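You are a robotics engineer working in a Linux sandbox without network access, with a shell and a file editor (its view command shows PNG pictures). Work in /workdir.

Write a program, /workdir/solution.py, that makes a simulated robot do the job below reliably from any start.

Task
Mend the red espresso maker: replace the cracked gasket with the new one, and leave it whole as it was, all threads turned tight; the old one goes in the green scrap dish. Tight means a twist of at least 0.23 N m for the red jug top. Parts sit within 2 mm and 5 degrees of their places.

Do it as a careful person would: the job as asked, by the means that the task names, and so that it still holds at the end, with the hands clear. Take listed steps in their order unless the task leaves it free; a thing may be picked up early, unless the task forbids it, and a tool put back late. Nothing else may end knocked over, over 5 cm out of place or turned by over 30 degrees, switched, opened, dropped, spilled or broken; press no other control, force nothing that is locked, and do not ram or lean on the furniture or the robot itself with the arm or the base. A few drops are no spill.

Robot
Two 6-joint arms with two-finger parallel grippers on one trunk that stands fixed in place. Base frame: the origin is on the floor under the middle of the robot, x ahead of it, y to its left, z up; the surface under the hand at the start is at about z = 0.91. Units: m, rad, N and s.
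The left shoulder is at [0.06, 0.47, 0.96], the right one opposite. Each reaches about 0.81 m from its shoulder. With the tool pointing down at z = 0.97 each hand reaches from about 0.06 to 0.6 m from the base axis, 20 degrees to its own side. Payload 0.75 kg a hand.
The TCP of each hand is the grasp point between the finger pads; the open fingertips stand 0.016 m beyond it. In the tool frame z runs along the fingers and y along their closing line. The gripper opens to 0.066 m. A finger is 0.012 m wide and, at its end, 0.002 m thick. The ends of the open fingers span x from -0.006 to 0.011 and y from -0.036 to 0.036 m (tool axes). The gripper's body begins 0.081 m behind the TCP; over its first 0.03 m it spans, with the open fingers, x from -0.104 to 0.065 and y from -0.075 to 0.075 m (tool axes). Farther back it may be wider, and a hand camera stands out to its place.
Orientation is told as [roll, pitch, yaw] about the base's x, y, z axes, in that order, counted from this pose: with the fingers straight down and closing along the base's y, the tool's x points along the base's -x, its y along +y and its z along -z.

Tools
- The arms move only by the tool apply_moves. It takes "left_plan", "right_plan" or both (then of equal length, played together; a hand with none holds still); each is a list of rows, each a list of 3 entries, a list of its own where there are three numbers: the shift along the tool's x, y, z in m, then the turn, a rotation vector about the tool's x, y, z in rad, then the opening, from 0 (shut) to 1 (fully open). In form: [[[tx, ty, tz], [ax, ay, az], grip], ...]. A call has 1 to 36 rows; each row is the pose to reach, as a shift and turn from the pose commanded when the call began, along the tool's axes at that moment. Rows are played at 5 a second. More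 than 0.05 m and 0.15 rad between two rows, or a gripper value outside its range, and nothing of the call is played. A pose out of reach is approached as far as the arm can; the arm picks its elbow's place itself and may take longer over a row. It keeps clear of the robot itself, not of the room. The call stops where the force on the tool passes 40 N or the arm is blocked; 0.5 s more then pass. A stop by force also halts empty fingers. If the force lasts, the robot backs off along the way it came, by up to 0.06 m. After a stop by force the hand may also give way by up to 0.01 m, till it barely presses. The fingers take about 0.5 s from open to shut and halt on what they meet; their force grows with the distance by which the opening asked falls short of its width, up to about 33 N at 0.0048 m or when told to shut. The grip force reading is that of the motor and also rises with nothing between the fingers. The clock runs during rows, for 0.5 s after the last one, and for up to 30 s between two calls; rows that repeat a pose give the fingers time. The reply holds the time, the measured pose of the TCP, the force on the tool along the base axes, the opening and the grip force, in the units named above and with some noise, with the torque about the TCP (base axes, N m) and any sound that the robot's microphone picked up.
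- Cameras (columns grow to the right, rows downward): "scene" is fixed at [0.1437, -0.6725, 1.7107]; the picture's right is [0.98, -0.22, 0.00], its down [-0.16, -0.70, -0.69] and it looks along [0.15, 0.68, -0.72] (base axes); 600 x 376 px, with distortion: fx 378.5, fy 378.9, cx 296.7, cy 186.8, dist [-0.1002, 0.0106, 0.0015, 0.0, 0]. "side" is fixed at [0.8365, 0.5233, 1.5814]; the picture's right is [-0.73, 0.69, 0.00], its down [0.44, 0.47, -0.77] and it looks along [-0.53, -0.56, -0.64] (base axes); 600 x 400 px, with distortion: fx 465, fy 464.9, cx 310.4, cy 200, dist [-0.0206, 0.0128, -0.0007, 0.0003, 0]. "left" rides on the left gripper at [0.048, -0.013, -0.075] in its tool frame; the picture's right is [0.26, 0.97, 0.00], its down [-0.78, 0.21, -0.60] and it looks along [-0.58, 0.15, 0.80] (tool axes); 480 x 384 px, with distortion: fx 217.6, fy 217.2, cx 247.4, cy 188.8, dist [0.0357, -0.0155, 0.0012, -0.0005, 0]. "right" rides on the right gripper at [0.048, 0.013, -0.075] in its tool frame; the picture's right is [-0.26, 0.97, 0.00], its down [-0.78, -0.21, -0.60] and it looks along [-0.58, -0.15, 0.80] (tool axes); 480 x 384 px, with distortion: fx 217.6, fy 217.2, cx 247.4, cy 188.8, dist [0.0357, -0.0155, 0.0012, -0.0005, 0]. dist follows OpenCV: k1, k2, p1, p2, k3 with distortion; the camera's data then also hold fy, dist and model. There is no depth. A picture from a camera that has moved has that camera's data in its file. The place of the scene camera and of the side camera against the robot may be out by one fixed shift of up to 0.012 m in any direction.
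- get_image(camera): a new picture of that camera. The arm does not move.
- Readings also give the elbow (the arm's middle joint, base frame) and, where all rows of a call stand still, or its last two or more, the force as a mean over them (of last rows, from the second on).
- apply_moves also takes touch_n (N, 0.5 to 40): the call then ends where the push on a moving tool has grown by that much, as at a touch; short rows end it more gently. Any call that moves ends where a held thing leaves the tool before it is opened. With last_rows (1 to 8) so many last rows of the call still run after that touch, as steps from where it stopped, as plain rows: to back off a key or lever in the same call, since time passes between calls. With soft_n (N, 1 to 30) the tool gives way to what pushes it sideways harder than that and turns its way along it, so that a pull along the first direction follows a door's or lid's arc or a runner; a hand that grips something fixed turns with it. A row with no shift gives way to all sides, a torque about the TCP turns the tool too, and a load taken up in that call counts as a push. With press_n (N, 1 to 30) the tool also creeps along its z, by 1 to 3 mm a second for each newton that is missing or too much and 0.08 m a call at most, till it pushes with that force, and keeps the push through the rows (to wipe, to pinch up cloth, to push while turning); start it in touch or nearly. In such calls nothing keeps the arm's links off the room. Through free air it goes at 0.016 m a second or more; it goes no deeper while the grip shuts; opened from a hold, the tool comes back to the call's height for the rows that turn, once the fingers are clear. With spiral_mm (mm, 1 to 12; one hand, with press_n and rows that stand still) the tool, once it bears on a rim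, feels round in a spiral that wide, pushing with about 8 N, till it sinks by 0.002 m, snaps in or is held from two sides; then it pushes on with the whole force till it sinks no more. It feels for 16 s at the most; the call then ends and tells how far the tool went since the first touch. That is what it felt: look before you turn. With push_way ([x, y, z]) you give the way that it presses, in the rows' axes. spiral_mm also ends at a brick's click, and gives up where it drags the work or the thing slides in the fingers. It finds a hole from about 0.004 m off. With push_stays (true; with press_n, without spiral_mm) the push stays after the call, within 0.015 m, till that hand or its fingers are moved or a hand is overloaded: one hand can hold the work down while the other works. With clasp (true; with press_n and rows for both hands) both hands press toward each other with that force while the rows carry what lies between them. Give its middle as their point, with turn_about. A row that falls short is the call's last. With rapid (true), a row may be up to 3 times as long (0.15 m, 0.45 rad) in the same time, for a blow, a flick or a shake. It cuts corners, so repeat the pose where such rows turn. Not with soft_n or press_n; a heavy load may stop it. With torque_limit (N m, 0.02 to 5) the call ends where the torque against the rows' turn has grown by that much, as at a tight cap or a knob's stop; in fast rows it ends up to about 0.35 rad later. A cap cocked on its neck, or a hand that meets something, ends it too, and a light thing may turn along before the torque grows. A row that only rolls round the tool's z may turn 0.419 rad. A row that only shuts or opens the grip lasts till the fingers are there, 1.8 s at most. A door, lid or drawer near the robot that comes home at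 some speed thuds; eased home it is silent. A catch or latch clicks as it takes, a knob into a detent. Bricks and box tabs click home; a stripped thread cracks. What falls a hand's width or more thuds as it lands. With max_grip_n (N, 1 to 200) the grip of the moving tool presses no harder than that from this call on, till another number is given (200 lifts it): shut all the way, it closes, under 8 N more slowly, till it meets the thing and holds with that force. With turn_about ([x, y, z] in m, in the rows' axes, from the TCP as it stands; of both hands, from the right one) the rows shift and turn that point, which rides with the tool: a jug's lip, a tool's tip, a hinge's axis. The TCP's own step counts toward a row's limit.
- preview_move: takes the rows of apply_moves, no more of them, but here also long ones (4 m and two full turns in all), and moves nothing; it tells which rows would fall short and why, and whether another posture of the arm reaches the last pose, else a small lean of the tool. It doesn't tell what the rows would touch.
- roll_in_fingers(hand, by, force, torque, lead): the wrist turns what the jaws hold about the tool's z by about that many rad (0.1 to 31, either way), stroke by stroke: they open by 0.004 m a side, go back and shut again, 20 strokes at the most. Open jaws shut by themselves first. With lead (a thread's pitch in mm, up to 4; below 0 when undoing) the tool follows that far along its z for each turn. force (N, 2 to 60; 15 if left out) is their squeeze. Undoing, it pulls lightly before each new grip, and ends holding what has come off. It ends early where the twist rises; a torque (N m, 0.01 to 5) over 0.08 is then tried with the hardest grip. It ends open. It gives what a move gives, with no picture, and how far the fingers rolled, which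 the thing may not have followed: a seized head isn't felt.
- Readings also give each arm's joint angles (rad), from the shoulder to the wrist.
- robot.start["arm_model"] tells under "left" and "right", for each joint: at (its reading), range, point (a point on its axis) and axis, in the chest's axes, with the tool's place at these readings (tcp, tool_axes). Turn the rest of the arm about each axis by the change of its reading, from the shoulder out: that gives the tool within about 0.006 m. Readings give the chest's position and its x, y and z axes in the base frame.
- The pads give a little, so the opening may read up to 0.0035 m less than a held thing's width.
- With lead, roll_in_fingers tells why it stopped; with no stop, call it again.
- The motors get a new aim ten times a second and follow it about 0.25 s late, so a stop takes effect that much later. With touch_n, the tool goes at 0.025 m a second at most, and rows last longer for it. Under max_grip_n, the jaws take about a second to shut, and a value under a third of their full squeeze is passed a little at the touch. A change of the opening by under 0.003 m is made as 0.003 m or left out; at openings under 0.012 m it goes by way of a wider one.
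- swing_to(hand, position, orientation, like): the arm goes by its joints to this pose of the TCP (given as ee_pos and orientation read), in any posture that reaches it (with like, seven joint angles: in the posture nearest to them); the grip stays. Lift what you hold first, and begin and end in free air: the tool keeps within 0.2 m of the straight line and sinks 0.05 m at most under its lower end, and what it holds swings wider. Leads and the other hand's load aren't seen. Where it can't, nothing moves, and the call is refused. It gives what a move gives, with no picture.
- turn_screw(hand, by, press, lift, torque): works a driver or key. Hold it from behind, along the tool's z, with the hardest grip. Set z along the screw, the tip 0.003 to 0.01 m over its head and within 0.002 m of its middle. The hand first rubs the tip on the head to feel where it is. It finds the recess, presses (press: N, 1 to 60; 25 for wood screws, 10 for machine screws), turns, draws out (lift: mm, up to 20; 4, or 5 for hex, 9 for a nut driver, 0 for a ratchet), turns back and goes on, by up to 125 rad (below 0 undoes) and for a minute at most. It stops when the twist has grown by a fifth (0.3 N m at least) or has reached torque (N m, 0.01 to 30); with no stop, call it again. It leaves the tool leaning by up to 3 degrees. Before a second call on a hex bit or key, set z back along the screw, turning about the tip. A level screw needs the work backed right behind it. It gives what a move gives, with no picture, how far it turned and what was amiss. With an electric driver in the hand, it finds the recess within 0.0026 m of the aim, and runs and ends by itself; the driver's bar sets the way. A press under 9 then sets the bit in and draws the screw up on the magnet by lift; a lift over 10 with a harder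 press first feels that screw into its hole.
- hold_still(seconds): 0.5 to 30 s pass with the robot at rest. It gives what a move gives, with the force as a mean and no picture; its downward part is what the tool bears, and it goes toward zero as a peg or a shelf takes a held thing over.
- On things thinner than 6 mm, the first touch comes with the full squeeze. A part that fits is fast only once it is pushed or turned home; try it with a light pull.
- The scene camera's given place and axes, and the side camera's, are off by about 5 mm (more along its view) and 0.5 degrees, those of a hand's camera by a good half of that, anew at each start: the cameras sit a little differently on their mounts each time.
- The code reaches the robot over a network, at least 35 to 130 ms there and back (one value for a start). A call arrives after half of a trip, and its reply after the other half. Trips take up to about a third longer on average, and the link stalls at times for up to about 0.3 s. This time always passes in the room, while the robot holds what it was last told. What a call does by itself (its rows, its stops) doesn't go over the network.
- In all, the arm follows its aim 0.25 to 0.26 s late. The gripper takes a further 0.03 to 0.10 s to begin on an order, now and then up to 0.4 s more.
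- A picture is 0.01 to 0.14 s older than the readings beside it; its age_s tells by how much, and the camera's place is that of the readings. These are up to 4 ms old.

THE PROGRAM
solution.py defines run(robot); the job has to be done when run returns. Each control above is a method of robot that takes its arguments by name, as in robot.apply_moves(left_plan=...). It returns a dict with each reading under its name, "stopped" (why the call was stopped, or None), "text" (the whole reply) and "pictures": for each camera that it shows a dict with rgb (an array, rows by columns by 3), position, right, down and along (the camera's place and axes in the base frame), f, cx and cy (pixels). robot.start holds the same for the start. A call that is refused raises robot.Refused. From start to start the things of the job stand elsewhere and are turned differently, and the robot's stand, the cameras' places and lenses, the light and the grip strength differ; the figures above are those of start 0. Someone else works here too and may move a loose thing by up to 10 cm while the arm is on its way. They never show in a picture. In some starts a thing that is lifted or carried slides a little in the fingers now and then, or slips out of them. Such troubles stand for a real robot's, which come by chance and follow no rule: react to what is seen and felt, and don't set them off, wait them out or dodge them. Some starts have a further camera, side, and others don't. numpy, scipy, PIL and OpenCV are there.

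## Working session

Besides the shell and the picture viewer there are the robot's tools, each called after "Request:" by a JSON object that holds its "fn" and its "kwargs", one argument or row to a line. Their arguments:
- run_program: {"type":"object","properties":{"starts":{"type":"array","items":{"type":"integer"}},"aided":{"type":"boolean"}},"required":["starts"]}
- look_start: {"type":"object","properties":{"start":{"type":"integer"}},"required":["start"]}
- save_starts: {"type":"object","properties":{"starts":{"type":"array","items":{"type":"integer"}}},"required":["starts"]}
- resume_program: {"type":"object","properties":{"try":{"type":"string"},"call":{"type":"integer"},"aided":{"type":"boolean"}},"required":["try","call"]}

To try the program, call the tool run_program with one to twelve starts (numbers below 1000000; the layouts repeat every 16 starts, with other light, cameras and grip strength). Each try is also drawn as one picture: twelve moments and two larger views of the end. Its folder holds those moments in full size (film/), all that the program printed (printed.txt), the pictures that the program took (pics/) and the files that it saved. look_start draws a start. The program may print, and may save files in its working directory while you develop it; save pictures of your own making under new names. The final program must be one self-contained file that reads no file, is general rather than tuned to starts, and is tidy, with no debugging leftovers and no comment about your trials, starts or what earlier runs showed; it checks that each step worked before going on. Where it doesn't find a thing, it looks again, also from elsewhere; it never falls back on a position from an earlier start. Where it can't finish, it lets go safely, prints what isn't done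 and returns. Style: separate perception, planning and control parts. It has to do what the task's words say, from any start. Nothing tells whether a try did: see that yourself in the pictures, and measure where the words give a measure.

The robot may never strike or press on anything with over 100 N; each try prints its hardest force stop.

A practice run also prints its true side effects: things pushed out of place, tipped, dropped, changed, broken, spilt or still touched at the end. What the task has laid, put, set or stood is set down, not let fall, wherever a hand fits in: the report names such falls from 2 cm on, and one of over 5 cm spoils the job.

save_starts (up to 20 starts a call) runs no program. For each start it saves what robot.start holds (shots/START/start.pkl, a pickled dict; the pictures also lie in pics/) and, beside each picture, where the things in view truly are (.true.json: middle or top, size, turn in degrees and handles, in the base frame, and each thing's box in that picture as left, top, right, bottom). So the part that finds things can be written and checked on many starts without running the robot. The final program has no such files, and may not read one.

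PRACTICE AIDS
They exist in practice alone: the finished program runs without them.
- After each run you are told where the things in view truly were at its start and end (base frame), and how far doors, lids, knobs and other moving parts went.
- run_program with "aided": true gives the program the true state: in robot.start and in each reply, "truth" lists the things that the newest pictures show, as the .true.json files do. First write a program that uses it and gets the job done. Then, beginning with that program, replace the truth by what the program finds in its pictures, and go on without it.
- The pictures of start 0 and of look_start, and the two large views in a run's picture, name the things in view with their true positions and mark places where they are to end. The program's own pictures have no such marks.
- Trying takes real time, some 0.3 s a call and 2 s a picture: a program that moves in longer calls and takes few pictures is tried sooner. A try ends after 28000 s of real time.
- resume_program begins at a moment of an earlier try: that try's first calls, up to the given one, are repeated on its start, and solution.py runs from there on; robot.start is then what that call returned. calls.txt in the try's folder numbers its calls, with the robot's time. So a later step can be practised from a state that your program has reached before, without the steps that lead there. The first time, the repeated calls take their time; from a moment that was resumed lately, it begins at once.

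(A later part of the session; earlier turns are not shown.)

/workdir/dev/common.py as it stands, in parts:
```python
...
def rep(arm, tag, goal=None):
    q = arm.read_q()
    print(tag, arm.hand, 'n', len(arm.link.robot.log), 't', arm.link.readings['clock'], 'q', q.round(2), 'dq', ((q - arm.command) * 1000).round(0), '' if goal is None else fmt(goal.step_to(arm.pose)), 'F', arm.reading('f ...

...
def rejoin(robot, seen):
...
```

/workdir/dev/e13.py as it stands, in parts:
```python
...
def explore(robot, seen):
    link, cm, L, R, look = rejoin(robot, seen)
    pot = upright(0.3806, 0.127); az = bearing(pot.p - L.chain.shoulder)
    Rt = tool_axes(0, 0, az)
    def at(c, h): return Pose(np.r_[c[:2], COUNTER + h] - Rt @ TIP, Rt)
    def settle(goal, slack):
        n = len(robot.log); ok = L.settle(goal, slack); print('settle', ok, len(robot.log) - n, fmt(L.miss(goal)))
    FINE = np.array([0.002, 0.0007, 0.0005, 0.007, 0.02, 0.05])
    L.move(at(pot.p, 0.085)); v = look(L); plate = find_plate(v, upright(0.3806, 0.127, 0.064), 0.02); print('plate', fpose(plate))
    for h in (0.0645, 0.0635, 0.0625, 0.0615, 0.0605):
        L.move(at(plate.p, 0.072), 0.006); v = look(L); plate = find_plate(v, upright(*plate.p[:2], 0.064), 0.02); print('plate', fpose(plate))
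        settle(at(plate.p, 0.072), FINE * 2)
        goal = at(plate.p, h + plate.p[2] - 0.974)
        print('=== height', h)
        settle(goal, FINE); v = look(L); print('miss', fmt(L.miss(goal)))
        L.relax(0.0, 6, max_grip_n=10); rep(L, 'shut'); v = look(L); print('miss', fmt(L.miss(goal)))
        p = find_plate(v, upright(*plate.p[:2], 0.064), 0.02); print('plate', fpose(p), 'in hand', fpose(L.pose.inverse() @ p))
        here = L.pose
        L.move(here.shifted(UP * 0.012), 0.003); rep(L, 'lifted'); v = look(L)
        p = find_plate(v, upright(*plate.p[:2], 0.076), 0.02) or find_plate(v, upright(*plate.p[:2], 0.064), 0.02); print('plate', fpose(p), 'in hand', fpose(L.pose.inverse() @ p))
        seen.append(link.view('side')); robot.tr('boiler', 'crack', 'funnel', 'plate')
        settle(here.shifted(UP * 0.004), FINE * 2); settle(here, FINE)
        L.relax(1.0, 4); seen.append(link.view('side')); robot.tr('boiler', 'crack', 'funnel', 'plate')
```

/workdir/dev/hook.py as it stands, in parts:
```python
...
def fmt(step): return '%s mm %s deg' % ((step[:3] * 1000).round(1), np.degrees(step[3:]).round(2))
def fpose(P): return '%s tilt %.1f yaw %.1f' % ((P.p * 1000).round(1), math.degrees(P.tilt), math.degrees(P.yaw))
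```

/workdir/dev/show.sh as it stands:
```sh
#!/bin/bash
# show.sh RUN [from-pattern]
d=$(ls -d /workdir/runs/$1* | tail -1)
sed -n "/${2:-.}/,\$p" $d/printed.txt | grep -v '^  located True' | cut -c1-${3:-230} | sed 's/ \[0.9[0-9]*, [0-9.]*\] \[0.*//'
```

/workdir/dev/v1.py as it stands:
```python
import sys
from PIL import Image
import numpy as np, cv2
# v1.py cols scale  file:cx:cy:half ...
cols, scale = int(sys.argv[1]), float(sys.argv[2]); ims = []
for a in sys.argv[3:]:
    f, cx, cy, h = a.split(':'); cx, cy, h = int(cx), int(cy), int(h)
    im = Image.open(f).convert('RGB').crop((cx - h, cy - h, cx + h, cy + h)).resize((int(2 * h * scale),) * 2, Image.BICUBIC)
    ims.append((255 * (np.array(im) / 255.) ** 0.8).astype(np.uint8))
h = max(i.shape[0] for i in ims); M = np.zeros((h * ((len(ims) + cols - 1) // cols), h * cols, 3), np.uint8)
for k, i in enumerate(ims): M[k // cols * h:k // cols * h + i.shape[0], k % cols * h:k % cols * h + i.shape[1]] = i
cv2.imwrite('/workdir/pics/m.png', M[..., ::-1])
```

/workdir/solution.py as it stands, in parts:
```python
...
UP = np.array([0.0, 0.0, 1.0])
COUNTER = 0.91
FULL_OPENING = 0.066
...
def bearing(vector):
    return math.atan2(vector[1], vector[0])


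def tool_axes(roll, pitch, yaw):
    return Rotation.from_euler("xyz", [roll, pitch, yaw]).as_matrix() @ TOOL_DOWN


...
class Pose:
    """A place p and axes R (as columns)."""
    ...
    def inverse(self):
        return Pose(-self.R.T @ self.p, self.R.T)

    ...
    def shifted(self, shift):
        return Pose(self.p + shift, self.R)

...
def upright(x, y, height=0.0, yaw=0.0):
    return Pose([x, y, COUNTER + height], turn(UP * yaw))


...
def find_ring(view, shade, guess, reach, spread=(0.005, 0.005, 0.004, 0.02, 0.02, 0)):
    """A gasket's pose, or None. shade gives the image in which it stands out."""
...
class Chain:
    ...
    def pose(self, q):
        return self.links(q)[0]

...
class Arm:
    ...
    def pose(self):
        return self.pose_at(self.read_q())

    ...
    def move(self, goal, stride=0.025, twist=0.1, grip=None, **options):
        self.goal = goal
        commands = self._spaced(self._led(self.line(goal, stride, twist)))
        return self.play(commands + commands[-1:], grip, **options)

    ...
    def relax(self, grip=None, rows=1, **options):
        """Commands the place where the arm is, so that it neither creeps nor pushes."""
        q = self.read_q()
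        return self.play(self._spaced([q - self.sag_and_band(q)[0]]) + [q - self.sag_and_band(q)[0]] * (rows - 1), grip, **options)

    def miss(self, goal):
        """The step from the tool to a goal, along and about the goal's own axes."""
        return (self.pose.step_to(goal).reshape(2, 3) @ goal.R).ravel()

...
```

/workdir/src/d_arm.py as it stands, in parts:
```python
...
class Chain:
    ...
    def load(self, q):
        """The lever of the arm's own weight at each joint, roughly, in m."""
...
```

```bash
cd /workdir; ls runs | tail -1; dev/show.sh 019 RESUMED; ls runs/019*/pics | grep png
```

```text
019_start0
=== RESUMED
mount [ 4.3  0.1 -5. ] mm [ 0.11 -0.07  0.01] deg
jug [381.2 123.9 910. ] tilt 0.0 yaw -0.0 1.006708842054045 0.6185185185185185
jug [381.2 123.9 910. ] tilt 0.0 yaw 44.0
errors [ 1.69  0.47 -0.25 -6.28 -0.87  0.37] [-3.9  1.6  1.4]
errors [-0.5  -0.43  0.77  1.53  0.58 -2.41] [8.  8.3 3. ]
ring [380.9 127.  971.9] tilt 0.4 yaw 0.0 in hand [ 3.4  0.4 22.3] tilt 179.9 yaw 133.1 0.9993695616722107 0.9411764705882353
settle True 1 [-1.2  0.2 -1. ] mm [ 0.06 -0.22  0.08] deg
settle True 1 [-0.7  0.4  0.3] mm [ 0.05 -0.97 -0.06] deg
ring [381.  127.  971.8] tilt 0.5 yaw 0.0 in hand [ 4.1  0.1 14.9] tilt 179.5 yaw 133.1 0.9994555115699768 0.9411764705882353
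shut 2 left n 16 t 286.2 q [ 0.79  0.43  1.2   0.11  1.53 -0.01] dq [ 0. 24.  6. -2. -0.  2.]  F [-1.0, 2.1, 0.5] T [-0.17, -0.07, -0.02] o 0.0563 3.8 None
ring [381.  127.4 972.2] tilt 0.9 yaw 0.0 in hand [ 4.   0.1 14.8] tilt 179.5 yaw 133.1 0.999650239944458 0.9166666666666666
lifted left n 18 t 288.3 q [ 0.79  0.43  1.18  0.11  1.56 -0.01] dq [-1. 34. 10. -2. -1.  1.]  F [-1.6, 2.6, -3.7] T [-0.05, -0.14, -0.01] o 0.0553 0.1 None
      truth two-cup boiler [0.379, 0.119, 0.939] -120.0 0
      truth two-cup funnel [0.379, 0.119, 0.944] -120.0 0
      truth cracked gasket [0.379, 0.119, 0.971] -123.0 0
ring [381.6 127.1 971.5] tilt 0.4 yaw 0.0 in hand [ 3.5  0.3 24.2] tilt 178.7 yaw 133.1 0.9361431002616882 1.0
settle True 2 [ 0.7 -0.5  0.2] mm [ 0.16 -0.68 -0.12] deg
shut 5 left n 24 t 296.4 q [ 0.79  0.43  1.2   0.11  1.53 -0.01] dq [-0. 24.  5.  0. -0. -0.]  F [0.1, -1.0, 0.0] T [0.04, 0.04, -0.02] o 0.0559 7.4 None
ring [381.2 127.  972.2] tilt 0.8 yaw -0.0 in hand [ 5.2 -0.2 14.8] tilt 179.5 yaw 133.0 0.9997748136520386 1.0
lifted left n 27 t 299.9 q [ 0.79  0.43  1.17  0.11  1.57 -0.01] dq [-0. 24.  5. -0.  2. -0.]  F [-0.1, -0.8, -0.2] T [0.03, 0.05, 0.0] o 0.0211 0.0 None
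      truth two-cup boiler [0.379, 0.119, 0.939] -120.0 0
      truth two-cup funnel [0.379, 0.119, 0.944] -120.0 0
      truth cracked gasket [0.38, 0.119, 0.971] -125.0 0
ring [381.4 127.1 971.9] tilt 1.0 yaw -0.0 in hand [ 3.   0.7 26.3] tilt 178.5 yaw 133.0 0.8249015212059021 1.0
settle True 4 [-0.1  0.   0.2] mm [-0.01  0.21 -0.05] deg
shut 10 left n 35 t 311.6 q [ 0.79  0.42  1.23  0.11  1.5  -0.01] dq [ 0. 24.  8.  2. -2. -0.]  F [3.5, -3.3, 0.8] T [0.11, 0.08, 0.0] o 0.0554 12.3 None
ring [380.8 126.7 972.1] tilt 0.6 yaw 0.0 in hand [ 4.1  0.1 14. ] tilt 179.2 yaw 133.1 0.999544620513916 0.8928571428571429
lifted left n 38 t 315.2 q [ 0.79  0.43  1.18  0.11  1.56 -0.01] dq [ 0. 24.  5.  0.  2.  0.]  F [-2.8, 1.6, -2.4] T [-0.13, -0.04, 0.04] o 0.0248 0.0 None
      truth two-cup boiler [0.379, 0.119, 0.939] -120.0 0
      truth two-cup funnel [0.379, 0.119, 0.944] -121.0 0
      truth cracked gasket [0.379, 0.119, 0.971] -125.0 0
ring [380.8 127.1 972.5] tilt 1.7 yaw 0.0 in hand [ 2.2 -0.5 19.7] tilt 179.8 yaw 133.2 0.8005082607269287 0.9032258064516129
settle True 2 [0.3 0.2 0.1] mm [-0.02 -0.6  -0.07] deg
shut 5 left n 44 t 323.2 q [ 0.79  0.43  1.21  0.11  1.53 -0.01] dq [-0. 24.  5.  0.  5.  0.]  F [0.7, -0.1, -0.7] T [0.05, 0.03, -0.01] o 0.0558 4.4 None
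ring [380.7 126.8 972.1] tilt 1.5 yaw 0.0 in hand [ 3.9 -0.  15.1] tilt 179.3 yaw 133.0 0.9173896312713623 0.9176470588235294
shut 10 left n 46 t 326.1 q [ 0.79  0.43  1.21  0.11  1.53 -0.01] dq [-0. 24.  5. -0. -0. -0.]  F [1.5, -2.4, 0.2] T [0.05, 0.07, -0.01] o 0.0554 8.9 None
ring [380.8 126.8 972.1] tilt 1.5 yaw 0.0 in hand [ 3.9 -0.  15.2] tilt 179.1 yaw 133.0 0.9201766848564148 0.8928571428571429
shut 20 left n 48 t 329.1 q [ 0.79  0.43  1.21  0.11  1.53 -0.01] dq [-0. 24.  7.  0. -1. -0.]  F [2.6, -3.2, 1.0] T [0.03, 0.0, -0.01] o 0.0553 18.8 None
ring [380.8 126.9 972.1] tilt 1.8 yaw 0.0 in hand [ 3.8 -0.1 15.2] tilt 178.8 yaw 133.0 0.9116500616073608 0.8809523809523809
220_left.png
225_left.png
228_left.png
230_left.png
232_left.png
233_right.png
239_left.png
242_left.png
243_right.png
251_left.png
254_left.png
255_right.png
260_left.png
262_left.png
265_left.png
```

```bash
cd /workdir; P=runs/019_start0/pics; python3 dev/v1.py 3 3 $P/230_left.png:272:160:90 $P/232_left.png:272:160:90 $P/251_left.png:272:160:90 $P/254_left.png:272:160:90 $P/265_left.png:272:160:90 $P/233_right.png:260:130:90; tail -42 runs/019*/calls.txt | cut -c1-200; python3 - <<'E'
import pickle
s, log = pickle.load(open('/workdir/runs/019_start0/log.pkl','rb'))
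for i in (15, 17, 23, 25, 26, 34, 36, 37):
    n,k,r = log[i]; print(i, n, [l for l in r['text'].split('\n') if not l.startswith(('right', 'chest', 'left_j', 'left_el', 'left_or'))])
E
```

```text
186 269.4 s get_image
187 278.1 s swing_to
188 278.9 s swing_to
189 280.2 s apply_moves
190 280.3 s get_image
191 281.7 s apply_moves
192 283.3 s apply_moves
193 283.4 s get_image
194 286.2 s apply_moves
195 286.3 s get_image
196 288.3 s apply_moves
197 288.4 s get_image
198 289.1 s get_image
199 291.0 s apply_moves
200 292.6 s apply_moves
201 294.2 s apply_moves
202 296.4 s apply_moves
203 296.5 s get_image
204 299.1 s apply_moves
205 299.9 s swing_to
206 300.0 s get_image
207 300.7 s get_image
208 302.6 s apply_moves
209 304.3 s apply_moves
210 305.9 s apply_moves
211 307.8 s apply_moves
212 309.4 s apply_moves
213 311.6 s apply_moves
214 311.7 s get_image
215 314.4 s apply_moves
216 315.2 s swing_to
217 315.2 s get_image
218 315.9 s get_image
219 317.8 s apply_moves
220 319.4 s apply_moves
221 321.0 s apply_moves
222 323.2 s apply_moves
223 323.3 s get_image
224 326.1 s apply_moves
225 326.2 s get_image
226 329.1 s apply_moves
227 329.2 s get_image
15 apply_moves ['clock: 286.2', 'left_ee_pos: [0.3788, 0.1197, 0.9902]', 'left_force: [-1.0, 2.1, 0.5]', 'left_mean force: [-0.31, 0.12, 0.19]', 'left_torque: [-0.17, -0.07, -0.02]', 'left_opening: 0.0563', 'left_grasp_force: 3.8', "left joints allow a turn about the tool's z of: [2.967, -2.967]"]
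17 apply_moves ['clock: 288.3', 'left_ee_pos: [0.3793, 0.1194, 0.9986]', 'left_force: [-1.6, 2.6, -3.7]', 'left_torque: [-0.05, -0.14, -0.01]', 'left_opening: 0.0553', 'left_grasp_force: 0.1', "left joints allow a turn about the tool's z of: [2.967, -2.967]"]
23 apply_moves ['clock: 296.4', 'left_ee_pos: [0.3803, 0.1189, 0.99]', 'left_force: [0.1, -1.0, 0.0]', 'left_mean force: [0.22, -0.2, -0.17]', 'left_torque: [0.04, 0.04, -0.02]', 'left_opening: 0.0559', 'left_grasp_force: 7.4', "left joints allow a turn about the tool's z of: [2.967, -2.967]"]
25 apply_moves ['clock: 299.1', 'left_ee_pos: [0.3785, 0.1194, 1.0014]', 'left_force: [0.2, -0.8, -0.1]', 'left_torque: [0.02, -0.01, 0.03]', 'left_opening: 0.0332', 'left_grasp_force: 0.0', "left joints allow a turn about the tool's z of: [2.967, -2.967]", 'stopped in row 4 (left hand): the held thing left the tool; the commanded pose is now the measured one']
26 swing_to ['clock: 299.9', 'left_ee_pos: [0.3784, 0.1196, 1.0015]', 'left_force: [-0.1, -0.8, -0.2]', 'left_torque: [0.03, 0.05, 0.0]', 'left_opening: 0.0211', 'left_grasp_force: 0.0']
34 apply_moves ['clock: 311.6', 'left_ee_pos: [0.3787, 0.1191, 0.9895]', 'left_force: [3.5, -3.3, 0.8]', 'left_mean force: [3.45, -3.15, 1.42]', 'left_torque: [0.11, 0.08, 0.0]', 'left_opening: 0.0554', 'left_grasp_force: 12.3', "left joints allow a turn about the tool's z of: [2.967, -2.967]"]
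36 apply_moves ['clock: 314.4', 'left_ee_pos: [0.3786, 0.1206, 0.9953]', 'left_force: [-3.2, 2.6, -2.6]', 'left_torque: [-0.12, -0.07, 0.03]', 'left_opening: 0.0369', 'left_grasp_force: 0.1', "left joints allow a turn about the tool's z of: [2.967, -2.967]", 'stopped in row 4 (left hand): the held thing left the tool; the commanded pose is now the measured one']
37 swing_to ['clock: 315.2', 'left_ee_pos: [0.3781, 0.1207, 0.9954]', 'left_force: [-2.8, 1.6, -2.4]', 'left_torque: [-0.13, -0.04, 0.04]', 'left_opening: 0.0248', 'left_grasp_force: 0.0']
```

View /workdir/pics/m.png

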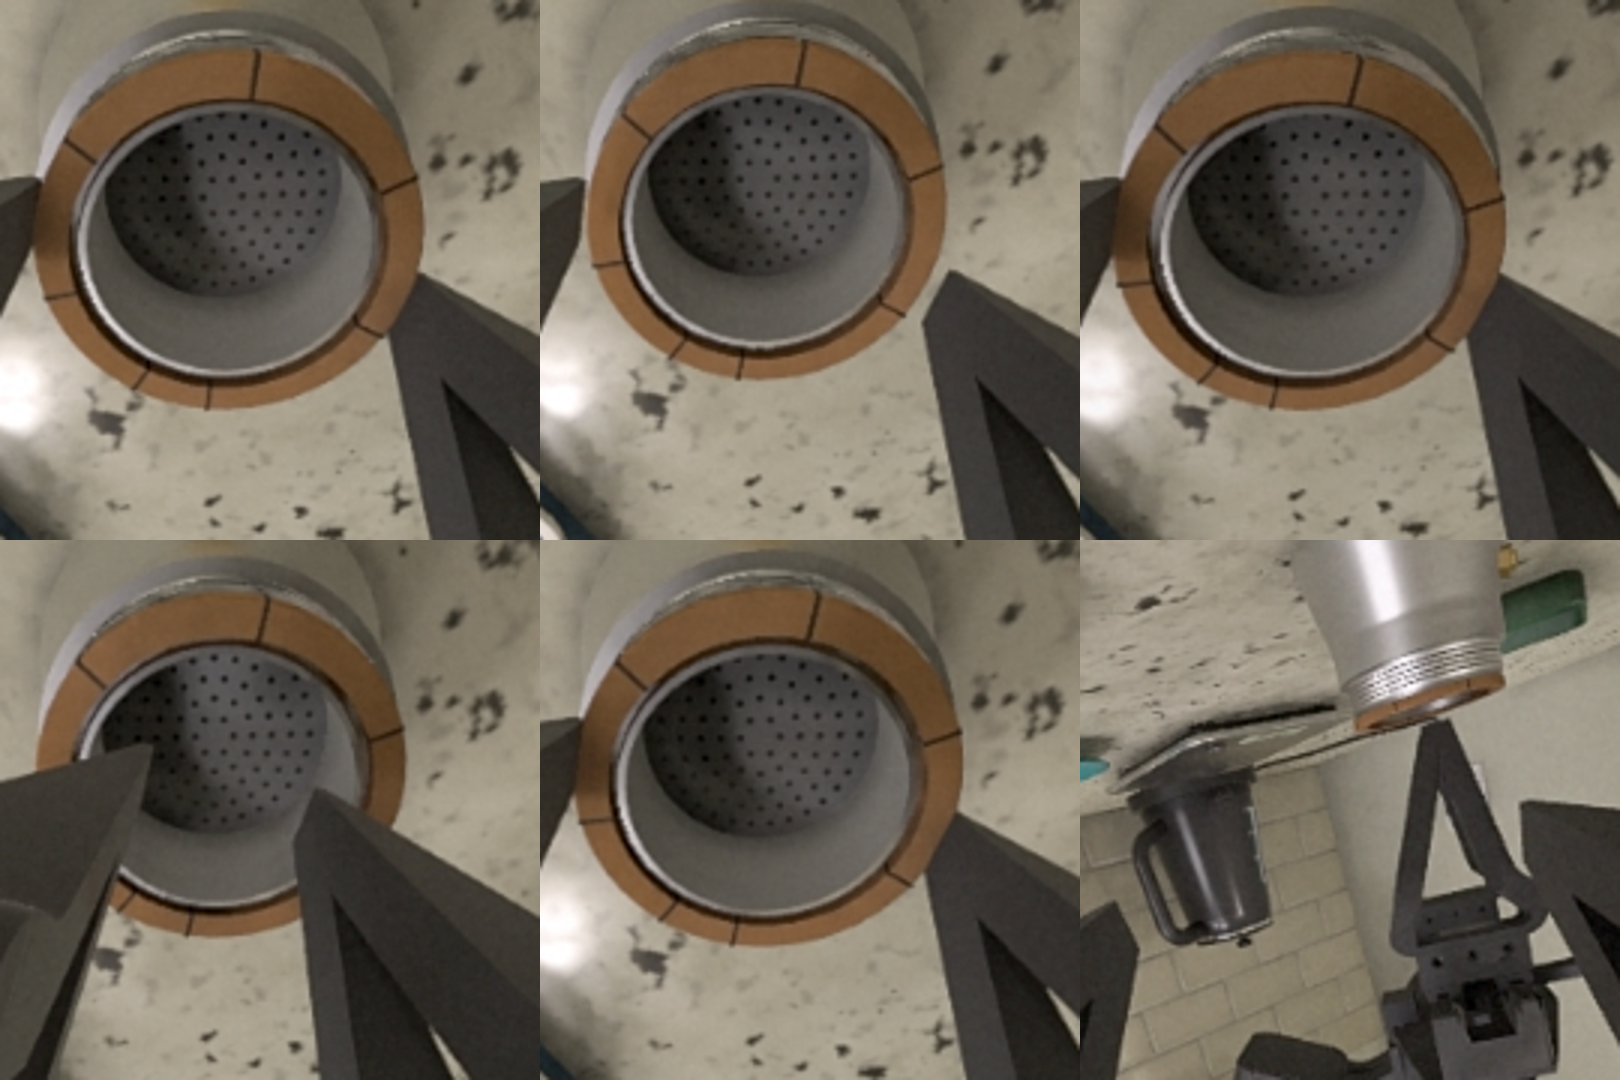

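```bash
cd /workdir; cat > dev/e16.py <<'E'
RESUME = ('012', 8)
TIP = np.array([0.0045, 0, 0.0166])
def explore(robot, seen):
    link, cm, L, R, look = rejoin(robot, seen)
    pot = upright(0.3806, 0.127); az = bearing(pot.p - L.chain.shoulder)
    Rt = tool_axes(0, 0, az)
    def at(c, h, Rt=Rt, tip=TIP): return Pose(np.r_[c[:2], COUNTER + h] - Rt @ tip, Rt)
    def settle(goal, slack):
        n = len(robot.log); ok = L.settle(goal, slack); print('settle', ok, len(robot.log) - n, fmt(L.miss(goal)))
    def ring(shade, guess, *names):
        v = look(L, *names); p = find_ring(v, shade, guess, 0.02)
        print('ring', p and fpose(p), 'in hand', p and fpose(L.pose.inverse() @ p)); return p
    FINE = np.array([0.002, 0.0007, 0.0005, 0.007, 0.02, 0.05])
    L.move(at(pot.p, 0.072)); old = ring(brownness, upright(0.3806, 0.127, 0.0625))
    for h in (0.0585, 0.0575, 0.0565, 0.055, 0.053):
        print('== height', h)
        old = ring(brownness, upright(0.3806, 0.127, 0.0625))
        settle(at(old.p, 0.066), FINE * 2)
        goal = at(old.p, h); settle(goal, FINE)
        here = L.pose
        L.relax(0.0, 8, max_grip_n=6); rep(L, 'shut'); p = ring(brownness, old)
        for up in (0.003, 0.007):
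            why = L.move(here.shifted(UP * up), 0.003); rep(L, 'lifted %s' % why); p = ring(brownness, old.shifted(UP * up), 'crack', 'funnel', 'boiler')
            if why: break
        else:
            settle(here, FINE)
        L.relax(1.0, 4)
E
cat src/*.py dev/hook.py dev/common.py dev/e16.py > solution.py
```

```text
(no output)
```

Request:
{"fn": "resume_program", "kwargs": {
  "try": "018_start0",
  "call": 186,
  "aided": true
}}

```text
start 0: the program crashed; ended at 361 s after 62 calls; force stops 0; side effects: sp worn is still touched; sp funnel is still touched; picture: runs/020_start0/film.png
truly, at the start (base frame, m): two-cup boiler middle [0.379, 0.115, 0.939], turned -136.0 degrees; new gasket middle [0.442, -0.023, 0.932], turned -96.0 degrees; red jug top middle [0.387, 0.123, 1.013], turned -136.0 degrees; scrap top [0.485, 0.299, 0.914], turned 148.0 degrees; green scrap dish middle [0.485, 0.299, 0.919], turned 148.0 degrees; spares box middle [0.442, -0.023, 0.92], turned -96.0 degrees; kitchen scale tare button middle [0.664, 0.185, 0.929], slid to -0.0 (shut 0.0, open 0.002)
truly, at the end (base frame, m): two-cup boiler middle [0.379, 0.12, 0.939], turned -123.0 degrees; two-cup funnel middle [0.38, 0.121, 0.945], turned -125.0 degrees; new gasket middle [0.442, -0.023, 0.932], turned -96.0 degrees; filter plate middle [0.343, 0.21, 0.913], turned -114.0 degrees; red jug top middle [0.339, 0.32, 0.963], turned 172.0 degrees; cracked gasket middle [0.379, 0.121, 0.973], turned -125.0 degrees; scrap top [0.485, 0.299, 0.914], turned 148.0 degrees; spares box middle [0.442, -0.023, 0.92], turned -96.0 degrees; green scrap dish middle [0.485, 0.299, 0.919], turned 148.0 degrees; kitchen scale tare button middle [0.664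, 0.185, 0.929], slid to -0.0 (shut 0.0, open 0.002); pantry cupboard drawer middle [0.54, 0.285, 0.781], slid to 0.0 (shut 0.0, open 0.475); saucer middle [0.7, 0.05, 0.918], turned -90.0 degrees; top cutlery unit drawer middle [0.54, -0.148, 0.78], slid to 0.0 (shut 0.0, open 0.475); saucer middle [0.68, -0.09, 0.918], turned -90.0 degrees; kitchen scale middle [0.75, 0.24, 0.919], turned -90.0 degrees
truly, parts that move: kitchen scale tare button slides from 0 (shut) to 2 (open) mm: -0 at the start, -0 to -0 on the way, -0 at the end; pantry cupboard drawer slides from 0 (shut) to 475 (open) mm: 0 at the start, 0 to 0 on the way, 0 at the end; top cutlery unit drawer slides from 0 (shut) to 475 (open) mm: 0 at the start, 0 to 0 on the way, 0 at the end
 yaw 133.0
== height 0.0565
  located True 486 surprise [0.1 0.  0.1] mm [-0.01  0.04  0.01] deg
ring [382.4 127.9 972. ] tilt 0.4 yaw -0.0 in hand [ 6.2  1.8 19.7] tilt 179.6 yaw 133.0
settle True 3 [-0.3  0.7 -0.4] mm [ 0.02 -0.07  0.11] deg
settle True 5 [-0.6 -0.2 -0.3] mm [-0.08  0.25 -0.14] deg
shut left n 43 t 321.3 q [ 0.78  0.42  1.24  0.11  1.49 -0.02] dq [-0. 25.  7.  0. -1.  0.]  F [2.6, -2.5, 0.8] T [0.11, 0.1, -0.02] o 0.0564 6.4 None
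  located True 408 surprise [ 0.1 -0.1  0.2] mm [-0.05 -0.03 -0.03] deg
ring [381.9 129.1 972.1] tilt 0.3 yaw -0.0 in hand [ 5.2  0.2 10.2] tilt 179.4 yaw 132.9
lifted None left n 45 t 323.3 q [ 0.78  0.42  1.23  0.11  1.51 -0.02] dq [-1. 33. 12. -2.  1. -1.]  F [-2.3, 3.4, -4.3] T [-0.12, -0.05, 0.01] o 0.0564 6.6 None
  located True 413 surprise [-0.1  0.  -0.1] mm [0.05 0.   0.03] deg
      truth two-cup boiler [0.379, 0.122, 0.943] -120.0 0 [0.914, 0.972] [0.077, 0.077, 0.058]
      truth two-cup funnel [0.38, 0.122, 0.948] -121.0 0 [0.922, 0.975] [0.054, 0.054, 0.053]
      truth cracked gasket [0.38, 0.122, 0.975] -125.0 0 [0.973, 0.977] [0.057, 0.057, 0.004]
ring [381.6 130.  976. ] tilt 0.7 yaw -0.0 in hand [ 5.2  0.2 10.1] tilt 179.4 yaw 133.0
lifted None left n 47 t 325.3 q [ 0.78  0.42  1.22  0.11  1.52 -0.02] dq [-0. 38. 10. -2.  0.  1.]  F [4.4, -2.7, -1.4] T [0.15, 0.08, -0.02] o 0.0564 6.8 None
  located True 416 surprise [-0.  -0.   0.1] mm [ 0.03 -0.    0.01] deg
      truth two-cup boiler [0.379, 0.121, 0.947] -120.0 0 [0.918, 0.976] [0.077, 0.077, 0.058]
      truth two-cup funnel [0.38, 0.121, 0.953] -121.0 0 [0.926, 0.979] [0.054, 0.054, 0.053]
      truth cracked gasket [0.38, 0.12, 0.979] -125.0 0 [0.977, 0.981] [0.057, 0.057, 0.004]
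ring [381.5 129.  980.5] tilt 0.5 yaw -0.0 in hand [ 5.2  0.2 10.2] tilt 179.4 yaw 133.0
settle False 20 [ 0.1 -0.1 -2.3] mm [ 0.04 -0.77  0.13] deg
== height 0.055
  located True 316 surprise [ 0.1  0.1 -0.3] mm [ 0.03 -0.02 -0.1 ] deg
ring None in hand None
Traceback (most recent call last):
  File "solution.py", line 1005, in run
    try: explore(robot, seen)
         ~~~~~~~^^^^^^^^^^^^^
  File "solution.py", line 1070, in explore
    settle(at(old.p, 0.066), FINE * 2)
              ^^^^^
AttributeError: 'NoneType' object has no attribute 'p'
```

```bash
cd /workdir; dev/show.sh 020 '== height' | sed 's/q \[.*\]  F/F/'
```

```text
== height 0.0585
ring [380.9 127.  972. ] tilt 0.4 yaw 0.0 in hand [ 3.3  0.8 22.9] tilt 179.9 yaw 133.2
settle True 1 [-0.4  0.  -0.2] mm [0.19 0.05 0.02] deg
settle True 1 [0.5 0.  0.5] mm [ 0.18 -0.64  0.02] deg
shut left n 16 t 285.4 F [1.6, -1.1, 0.7] T [0.08, 0.06, 0.01] o 0.0561 6.8 None
ring [380.8 126.9 972.2] tilt 0.6 yaw 0.0 in hand [ 5.2 -0.  13.6] tilt 179.9 yaw 133.1
lifted stopped in row 2 (left hand): the held thing left the tool; the commanded pose is now the measured one left n 19 t 288.8 F [1.2, -1.1, 0.5] T [0.08, 0.04
      truth two-cup boiler [0.379, 0.119, 0.939] -120.0 0
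      truth two-cup funnel [0.379, 0.119, 0.944] -120.0 0
      truth cracked gasket [0.379, 0.119, 0.971] -120.0 0
ring [381.1 127.3 972. ] tilt 0.0 yaw 0.0 in hand [ 5.6 -0.2 19.8] tilt 179.5 yaw 133.1
== height 0.0575
ring [381.3 127.1 972. ] tilt 0.4 yaw 0.0 in hand [ 5.4 -0.1 19.9] tilt 179.2 yaw 133.1
settle True 1 [ 1.   0.  -0.6] mm [ 0.21 -0.47  0.  ] deg
settle True 2 [ 1.   0.1 -0.4] mm [ 0.14 -0.27 -0.08] deg
shut left n 26 t 297.6 F [0.0, -0.8, 0.9] T [0.1, 0.07, -0.05] o 0.0564 5.0 None
ring [381.2 127.  972.2] tilt 0.6 yaw -0.0 in hand [ 5.5 -0.1 11.8] tilt 179.5 yaw 133.0
lifted None left n 28 t 299.8 F [-2.4, 1.7, -3.3] T [-0.12, -0.07, 0.04] o 0.0444 0.0 None
      truth two-cup boiler [0.379, 0.119, 0.939] -120.0 0
      truth two-cup funnel [0.38, 0.12, 0.944] -121.0 0
      truth cracked gasket [0.381, 0.119, 0.973] -125.0 0
ring [384.5 128.9 967.3] tilt 16.1 yaw 0.2 in hand [ 5.4  3.5 23.6] tilt 163.7 yaw 132.8
lifted stopped in row 1 (left hand): the held thing left the tool; the commanded pose is now the measured one left n 31 t 302.9 F [1.7, -1.0, 0.6] T [0.13, 0.08
      truth two-cup boiler [0.379, 0.119, 0.939] -120.0 0
      truth two-cup funnel [0.38, 0.12, 0.944] -120.0 0
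      truth cracked gasket [0.381, 0.119, 0.971] -124.0 0
ring [382.3 127.9 971.3] tilt 2.6 yaw -0.0 in hand [ 6.2  1.8 20.5] tilt 177.5 yaw 133.0
== height 0.0565
ring [382.4 127.9 972. ] tilt 0.4 yaw -0.0 in hand [ 6.2  1.8 19.7] tilt 179.6 yaw 133.0
settle True 3 [-0.3  0.7 -0.4] mm [ 0.02 -0.07  0.11] deg
settle True 5 [-0.6 -0.2 -0.3] mm [-0.08  0.25 -0.14] deg
shut left n 43 t 321.3 F [2.6, -2.5, 0.8] T [0.11, 0.1, -0.02] o 0.0564 6.4 None
ring [381.9 129.1 972.1] tilt 0.3 yaw -0.0 in hand [ 5.2  0.2 10.2] tilt 179.4 yaw 132.9
lifted None left n 45 t 323.3 F [-2.3, 3.4, -4.3] T [-0.12, -0.05, 0.01] o 0.0564 6.6 None
      truth two-cup boiler [0.379, 0.122, 0.943] -120.0 0
      truth two-cup funnel [0.38, 0.122, 0.948] -121.0 0
      truth cracked gasket [0.38, 0.122, 0.975] -125.0 0
ring [381.6 130.  976. ] tilt 0.7 yaw -0.0 in hand [ 5.2  0.2 10.1] tilt 179.4 yaw 133.0
lifted None left n 47 t 325.3 F [4.4, -2.7, -1.4] T [0.15, 0.08, -0.02] o 0.0564 6.8 None
      truth two-cup boiler [0.379, 0.121, 0.947] -120.0 0
      truth two-cup funnel [0.38, 0.121, 0.953] -121.0 0
      truth cracked gasket [0.38, 0.12, 0.979] -125.0 0
ring [381.5 129.  980.5] tilt 0.5 yaw -0.0 in hand [ 5.2  0.2 10.2] tilt 179.4 yaw 133.0
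settle False 20 [ 0.1 -0.1 -2.3] mm [ 0.04 -0.77  0.13] deg
== height 0.055
ring None in hand None
Traceback (most recent call last):
  File "solution.py", line 1005, in run
    try: explore(robot, seen)
         ~~~~~~~^^^^^^^^^^^^^
  File "solution.py", line 1070, in explore
    settle(at(old.p, 0.066), FINE * 2)
              ^^^^^
AttributeError: 'NoneType' object has no attribute 'p'
```

```bash
cd /workdir; P=runs/020_start0/pics; ls $P | grep png | tr '\n' ' '; python3 dev/v1.py 4 2.4 $(for f in $(ls $P/*left.png | sed -n '3,10p;14p'); do echo $f:272:160:90; done)
```

```text
221_left.png 225_left.png 226_left.png 231_left.png 234_left.png 236_left.png 241_left.png 243_left.png 247_left.png 249_left.png 260_left.png 262_left.png 264_left.png 288_left.png 
```

View /workdir/pics/m.png

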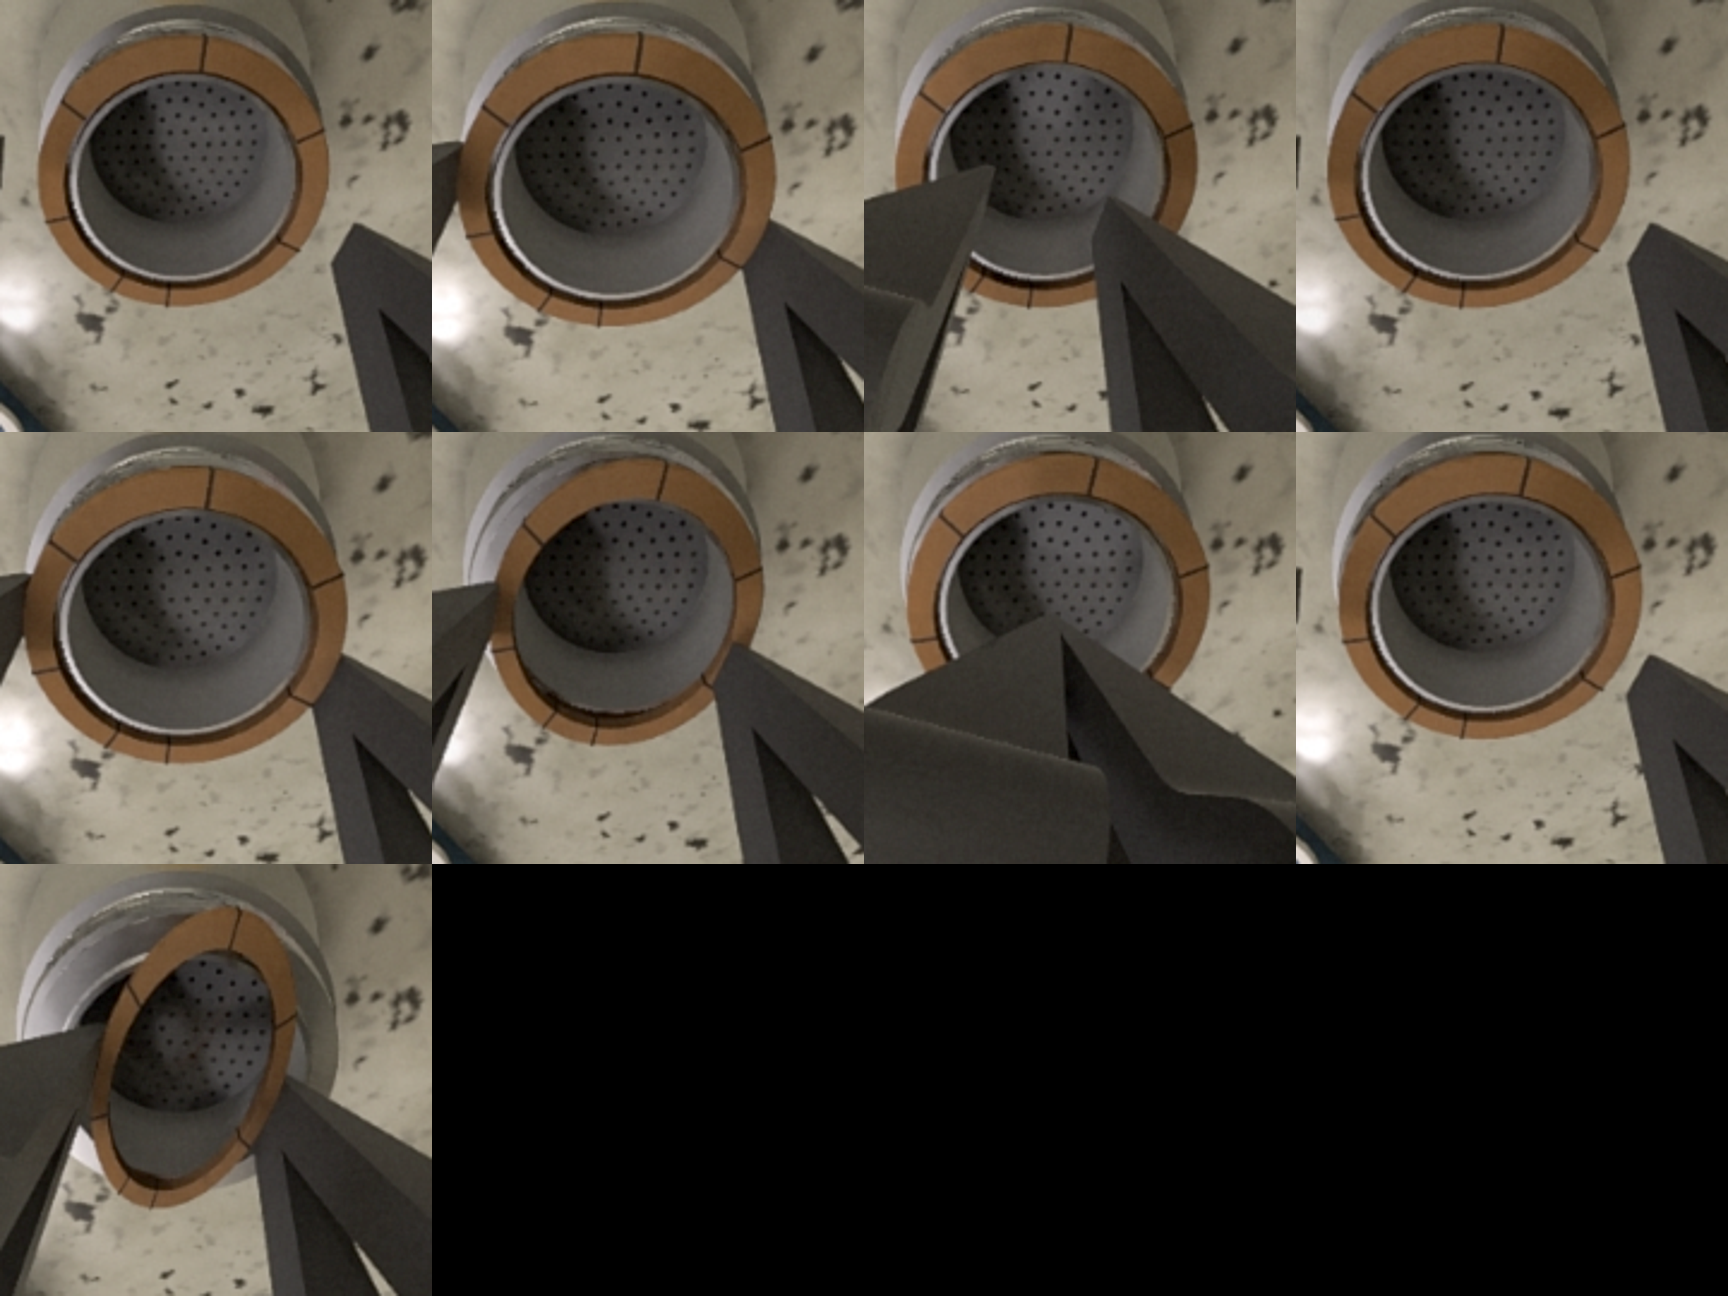

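```bash
cd /workdir; cat > dev/e17.py <<'E'
RESUME = ('012', 8)
TIP = np.array([0.0045, 0, 0.0166])
def explore(robot, seen):
    link, cm, L, R, look = rejoin(robot, seen)
    pot = upright(0.3806, 0.127); az = bearing(pot.p - L.chain.shoulder)
    Rt = tool_axes(0, 0, az)
    def at(c, h, Rt=Rt, tip=TIP): return Pose(np.r_[c[:2], COUNTER + h] - Rt @ tip, Rt)
    def settle(goal, slack):
        n = len(robot.log); ok = L.settle(goal, slack, 8); print('settle', ok, len(robot.log) - n, fmt(L.miss(goal)))
    def ring(shade, guess, *names):
        v = look(L, *names); p = find_ring(v, shade, guess, 0.02)
        print('ring', p and fpose(p), 'in hand', p and fpose(L.pose.inverse() @ p)); return p
    FINE = np.array([0.002, 0.0007, 0.0005, 0.007, 0.02, 0.05])
    L.move(at(pot.p, 0.072)); old = ring(brownness, upright(0.3806, 0.127, 0.0625))
    for h, o, f in ((0.059, 0.053, 5), (0.059, 0.050, 5), (0.059, 0.046, 5), (0.060, 0.050, 5), (0.059, 0.050, 15)):
        print('== height', h, o, f)
        old = ring(brownness, upright(0.3806, 0.127, 0.0625)) or old
        settle(at(old.p, 0.066), FINE * 2)
        goal = at(old.p, h); settle(goal, FINE)
        here = L.pose
        L.relax(o / FULL_OPENING, 8, max_grip_n=f); rep(L, 'shut'); p = ring(brownness, old)
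        for up in (0.0015, 0.004, 0.012):
            why = L.move(here.shifted(UP * up), 0.003); rep(L, 'lifted %s' % (why and why[:50])); p = ring(brownness, old.shifted(UP * up), 'crack', 'funnel')
            if why: break
        settle(here.shifted(UP * 0.004), FINE)
        L.relax(1.0, 4)
E
cat src/*.py dev/hook.py dev/common.py dev/e17.py > solution.py
```

```text
(no output)
```

Request:
{"fn": "resume_program", "kwargs": {
  "try": "018_start0",
  "call": 186,
  "aided": true
}}

```text
start 0: the program ran to its end; ended at 396 s after 90 calls; force stops 0; side effects: none; picture: runs/021_start0/film.png
truly, at the start (base frame, m): two-cup boiler middle [0.379, 0.115, 0.939], turned -136.0 degrees; new gasket middle [0.442, -0.023, 0.932], turned -96.0 degrees; red jug top middle [0.387, 0.123, 1.013], turned -136.0 degrees; scrap top [0.485, 0.299, 0.914], turned 148.0 degrees; green scrap dish middle [0.485, 0.299, 0.919], turned 148.0 degrees; spares box middle [0.442, -0.023, 0.92], turned -96.0 degrees; kitchen scale tare button middle [0.664, 0.185, 0.929], slid to -0.0 (shut 0.0, open 0.002)
truly, at the end (base frame, m): two-cup boiler middle [0.38, 0.12, 0.939], turned -120.0 degrees; two-cup funnel middle [0.38, 0.121, 0.944], turned -124.0 degrees; new gasket middle [0.442, -0.023, 0.932], turned -96.0 degrees; filter plate middle [0.343, 0.21, 0.913], turned -114.0 degrees; red jug top middle [0.339, 0.32, 0.963], turned 172.0 degrees; cracked gasket middle [0.384, 0.125, 0.972], turned -125.0 degrees; scrap top [0.485, 0.299, 0.914], turned 148.0 degrees; spares box middle [0.442, -0.023, 0.92], turned -96.0 degrees; green scrap dish middle [0.485, 0.299, 0.919], turned 148.0 degrees; kitchen scale tare button middle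 [0.664, 0.185, 0.929], slid to -0.0 (shut 0.0, open 0.002); pantry cupboard drawer middle [0.54, 0.285, 0.781], slid to 0.0 (shut 0.0, open 0.475); saucer middle [0.7, 0.05, 0.918], turned -90.0 degrees; saucer middle [0.68, -0.09, 0.918], turned -90.0 degrees; top cutlery unit drawer middle [0.54, -0.148, 0.78], slid to 0.0 (shut 0.0, open 0.475); kitchen scale middle [0.75, 0.24, 0.919], turned -90.0 degrees
truly, parts that move: kitchen scale tare button slides from 0 (shut) to 2 (open) mm: -0 at the start, -0 to -0 on the way, -0 at the end; pantry cupboard drawer slides from 0 (shut) to 475 (open) mm: 0 at the start, 0 to 0 on the way, 0 at the end; top cutlery unit drawer slides from 0 (shut) to 475 (open) mm: 0 at the start, 0 to 0 on the way, 0 at the end
0.1] mm [-0.02 -0.02  0.01] deg
      truth two-cup funnel [0.38, 0.12, 0.944] -126.0 0 [0.918, 0.971] [0.054, 0.054, 0.053]
      truth cracked gasket [0.382, 0.122, 0.972] -126.0 3 [0.969, 0.975] [0.057, 0.057, 0.004]
ring [384.  131.4 972.9] tilt 3.9 yaw -0.1 in hand [ 6.   3.6 18.3] tilt 175.7 yaw 133.0
settle True 2 [-0.2  0.2 -0.2] mm [ 0.08 -0.01 -0.05] deg
== height 0.059 0.05 15
  located True 447 surprise [ 0.1 -0.1 -0.1] mm [0.03 0.   0.01] deg
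ring [384.  131.4 973.2] tilt 3.7 yaw -0.1 in hand [ 6.2  3.6 16.8] tilt 175.9 yaw 133.0
settle True 3 [ 0.4  0.  -0.4] mm [ 0.19 -0.43  0.31] deg
settle True 3 [-0.7  0.3  0.5] mm [ 0.19  0.14 -0.06] deg
shut left n 88 t 384.6 q [ 0.78  0.41  1.24  0.11  1.5  -0.02] dq [ 1. 23.  9.  0. -1.  0.]  F [3.3, -2.9, 0.8] T [0.1, 0.09, 0.0] o 0.0502 0.3 None
  located True 371 surprise [-0.   0.  -0.1] mm [-0.05  0.04  0.11] deg
ring [386.4 131.6 967.2] tilt 13.8 yaw -0.5 in hand [ 1.8  2.6 18.5] tilt 166.1 yaw 133.6
lifted None left n 90 t 386.4 q [ 0.78  0.41  1.24  0.1   1.51 -0.02] dq [ 1. 15. 17. -0. -5.  4.]  F [-3.9, 4.2, -0.3] T [-0.13, -0.03, 0.03] o 0.0502 0.4 None
  located True 381 surprise [0.1 0.1 0.1] mm [ 0.04 -0.01 -0.05] deg
      truth two-cup funnel [0.38, 0.121, 0.944] -125.0 0 [0.918, 0.971] [0.054, 0.054, 0.053]
      truth cracked gasket [0.382, 0.123, 0.972] -125.0 3 [0.969, 0.975] [0.057, 0.057, 0.004]
ring [386.7 132.1 967.7] tilt 12.7 yaw -0.4 in hand [ 1.8  2.3 19.6] tilt 167.0 yaw 133.4
lifted None left n 92 t 388.1 q [ 0.78  0.41  1.23  0.1   1.51 -0.02] dq [ 1. 21. 18. -6. -6.  1.]  F [-3.4, 3.0, -3.8] T [-0.13, -0.12, 0.01] o 0.0502 0.1 None
  located True 400 surprise [-0.1 -0.2  0. ] mm [-0.01 -0.02 -0.03] deg
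      truth two-cup funnel [0.38, 0.121, 0.944] -124.0 0 [0.918, 0.971] [0.054, 0.054, 0.053]
      truth cracked gasket [0.384, 0.124, 0.972] -126.0 3 [0.969, 0.976] [0.057, 0.057, 0.004]
ring [386.6 132.9 971.9] tilt 5.5 yaw -0.1 in hand [ 2.6  3.  17.1] tilt 174.2 yaw 133.1
lifted None left n 94 t 390.5 q [ 0.78  0.41  1.2   0.1   1.54 -0.02] dq [ 2. 37. 12. -4. -1.  1.]  F [-2.0, 1.3, -3.9] T [-0.07, -0.14, -0.02] o 0.0502 0.3 None
  located True 421 surprise [-0.2  0.   0.2] mm [ 0.04 -0.03 -0.  ] deg
      truth two-cup funnel [0.38, 0.121, 0.944] -124.0 0 [0.918, 0.971] [0.054, 0.054, 0.053]
      truth cracked gasket [0.384, 0.125, 0.972] -125.0 4 [0.968, 0.976] [0.057, 0.057, 0.004]
ring None in hand None
settle True 2 [-0.5  0.4 -0.5] mm [ 0.09  0.08 -0.05] deg
```

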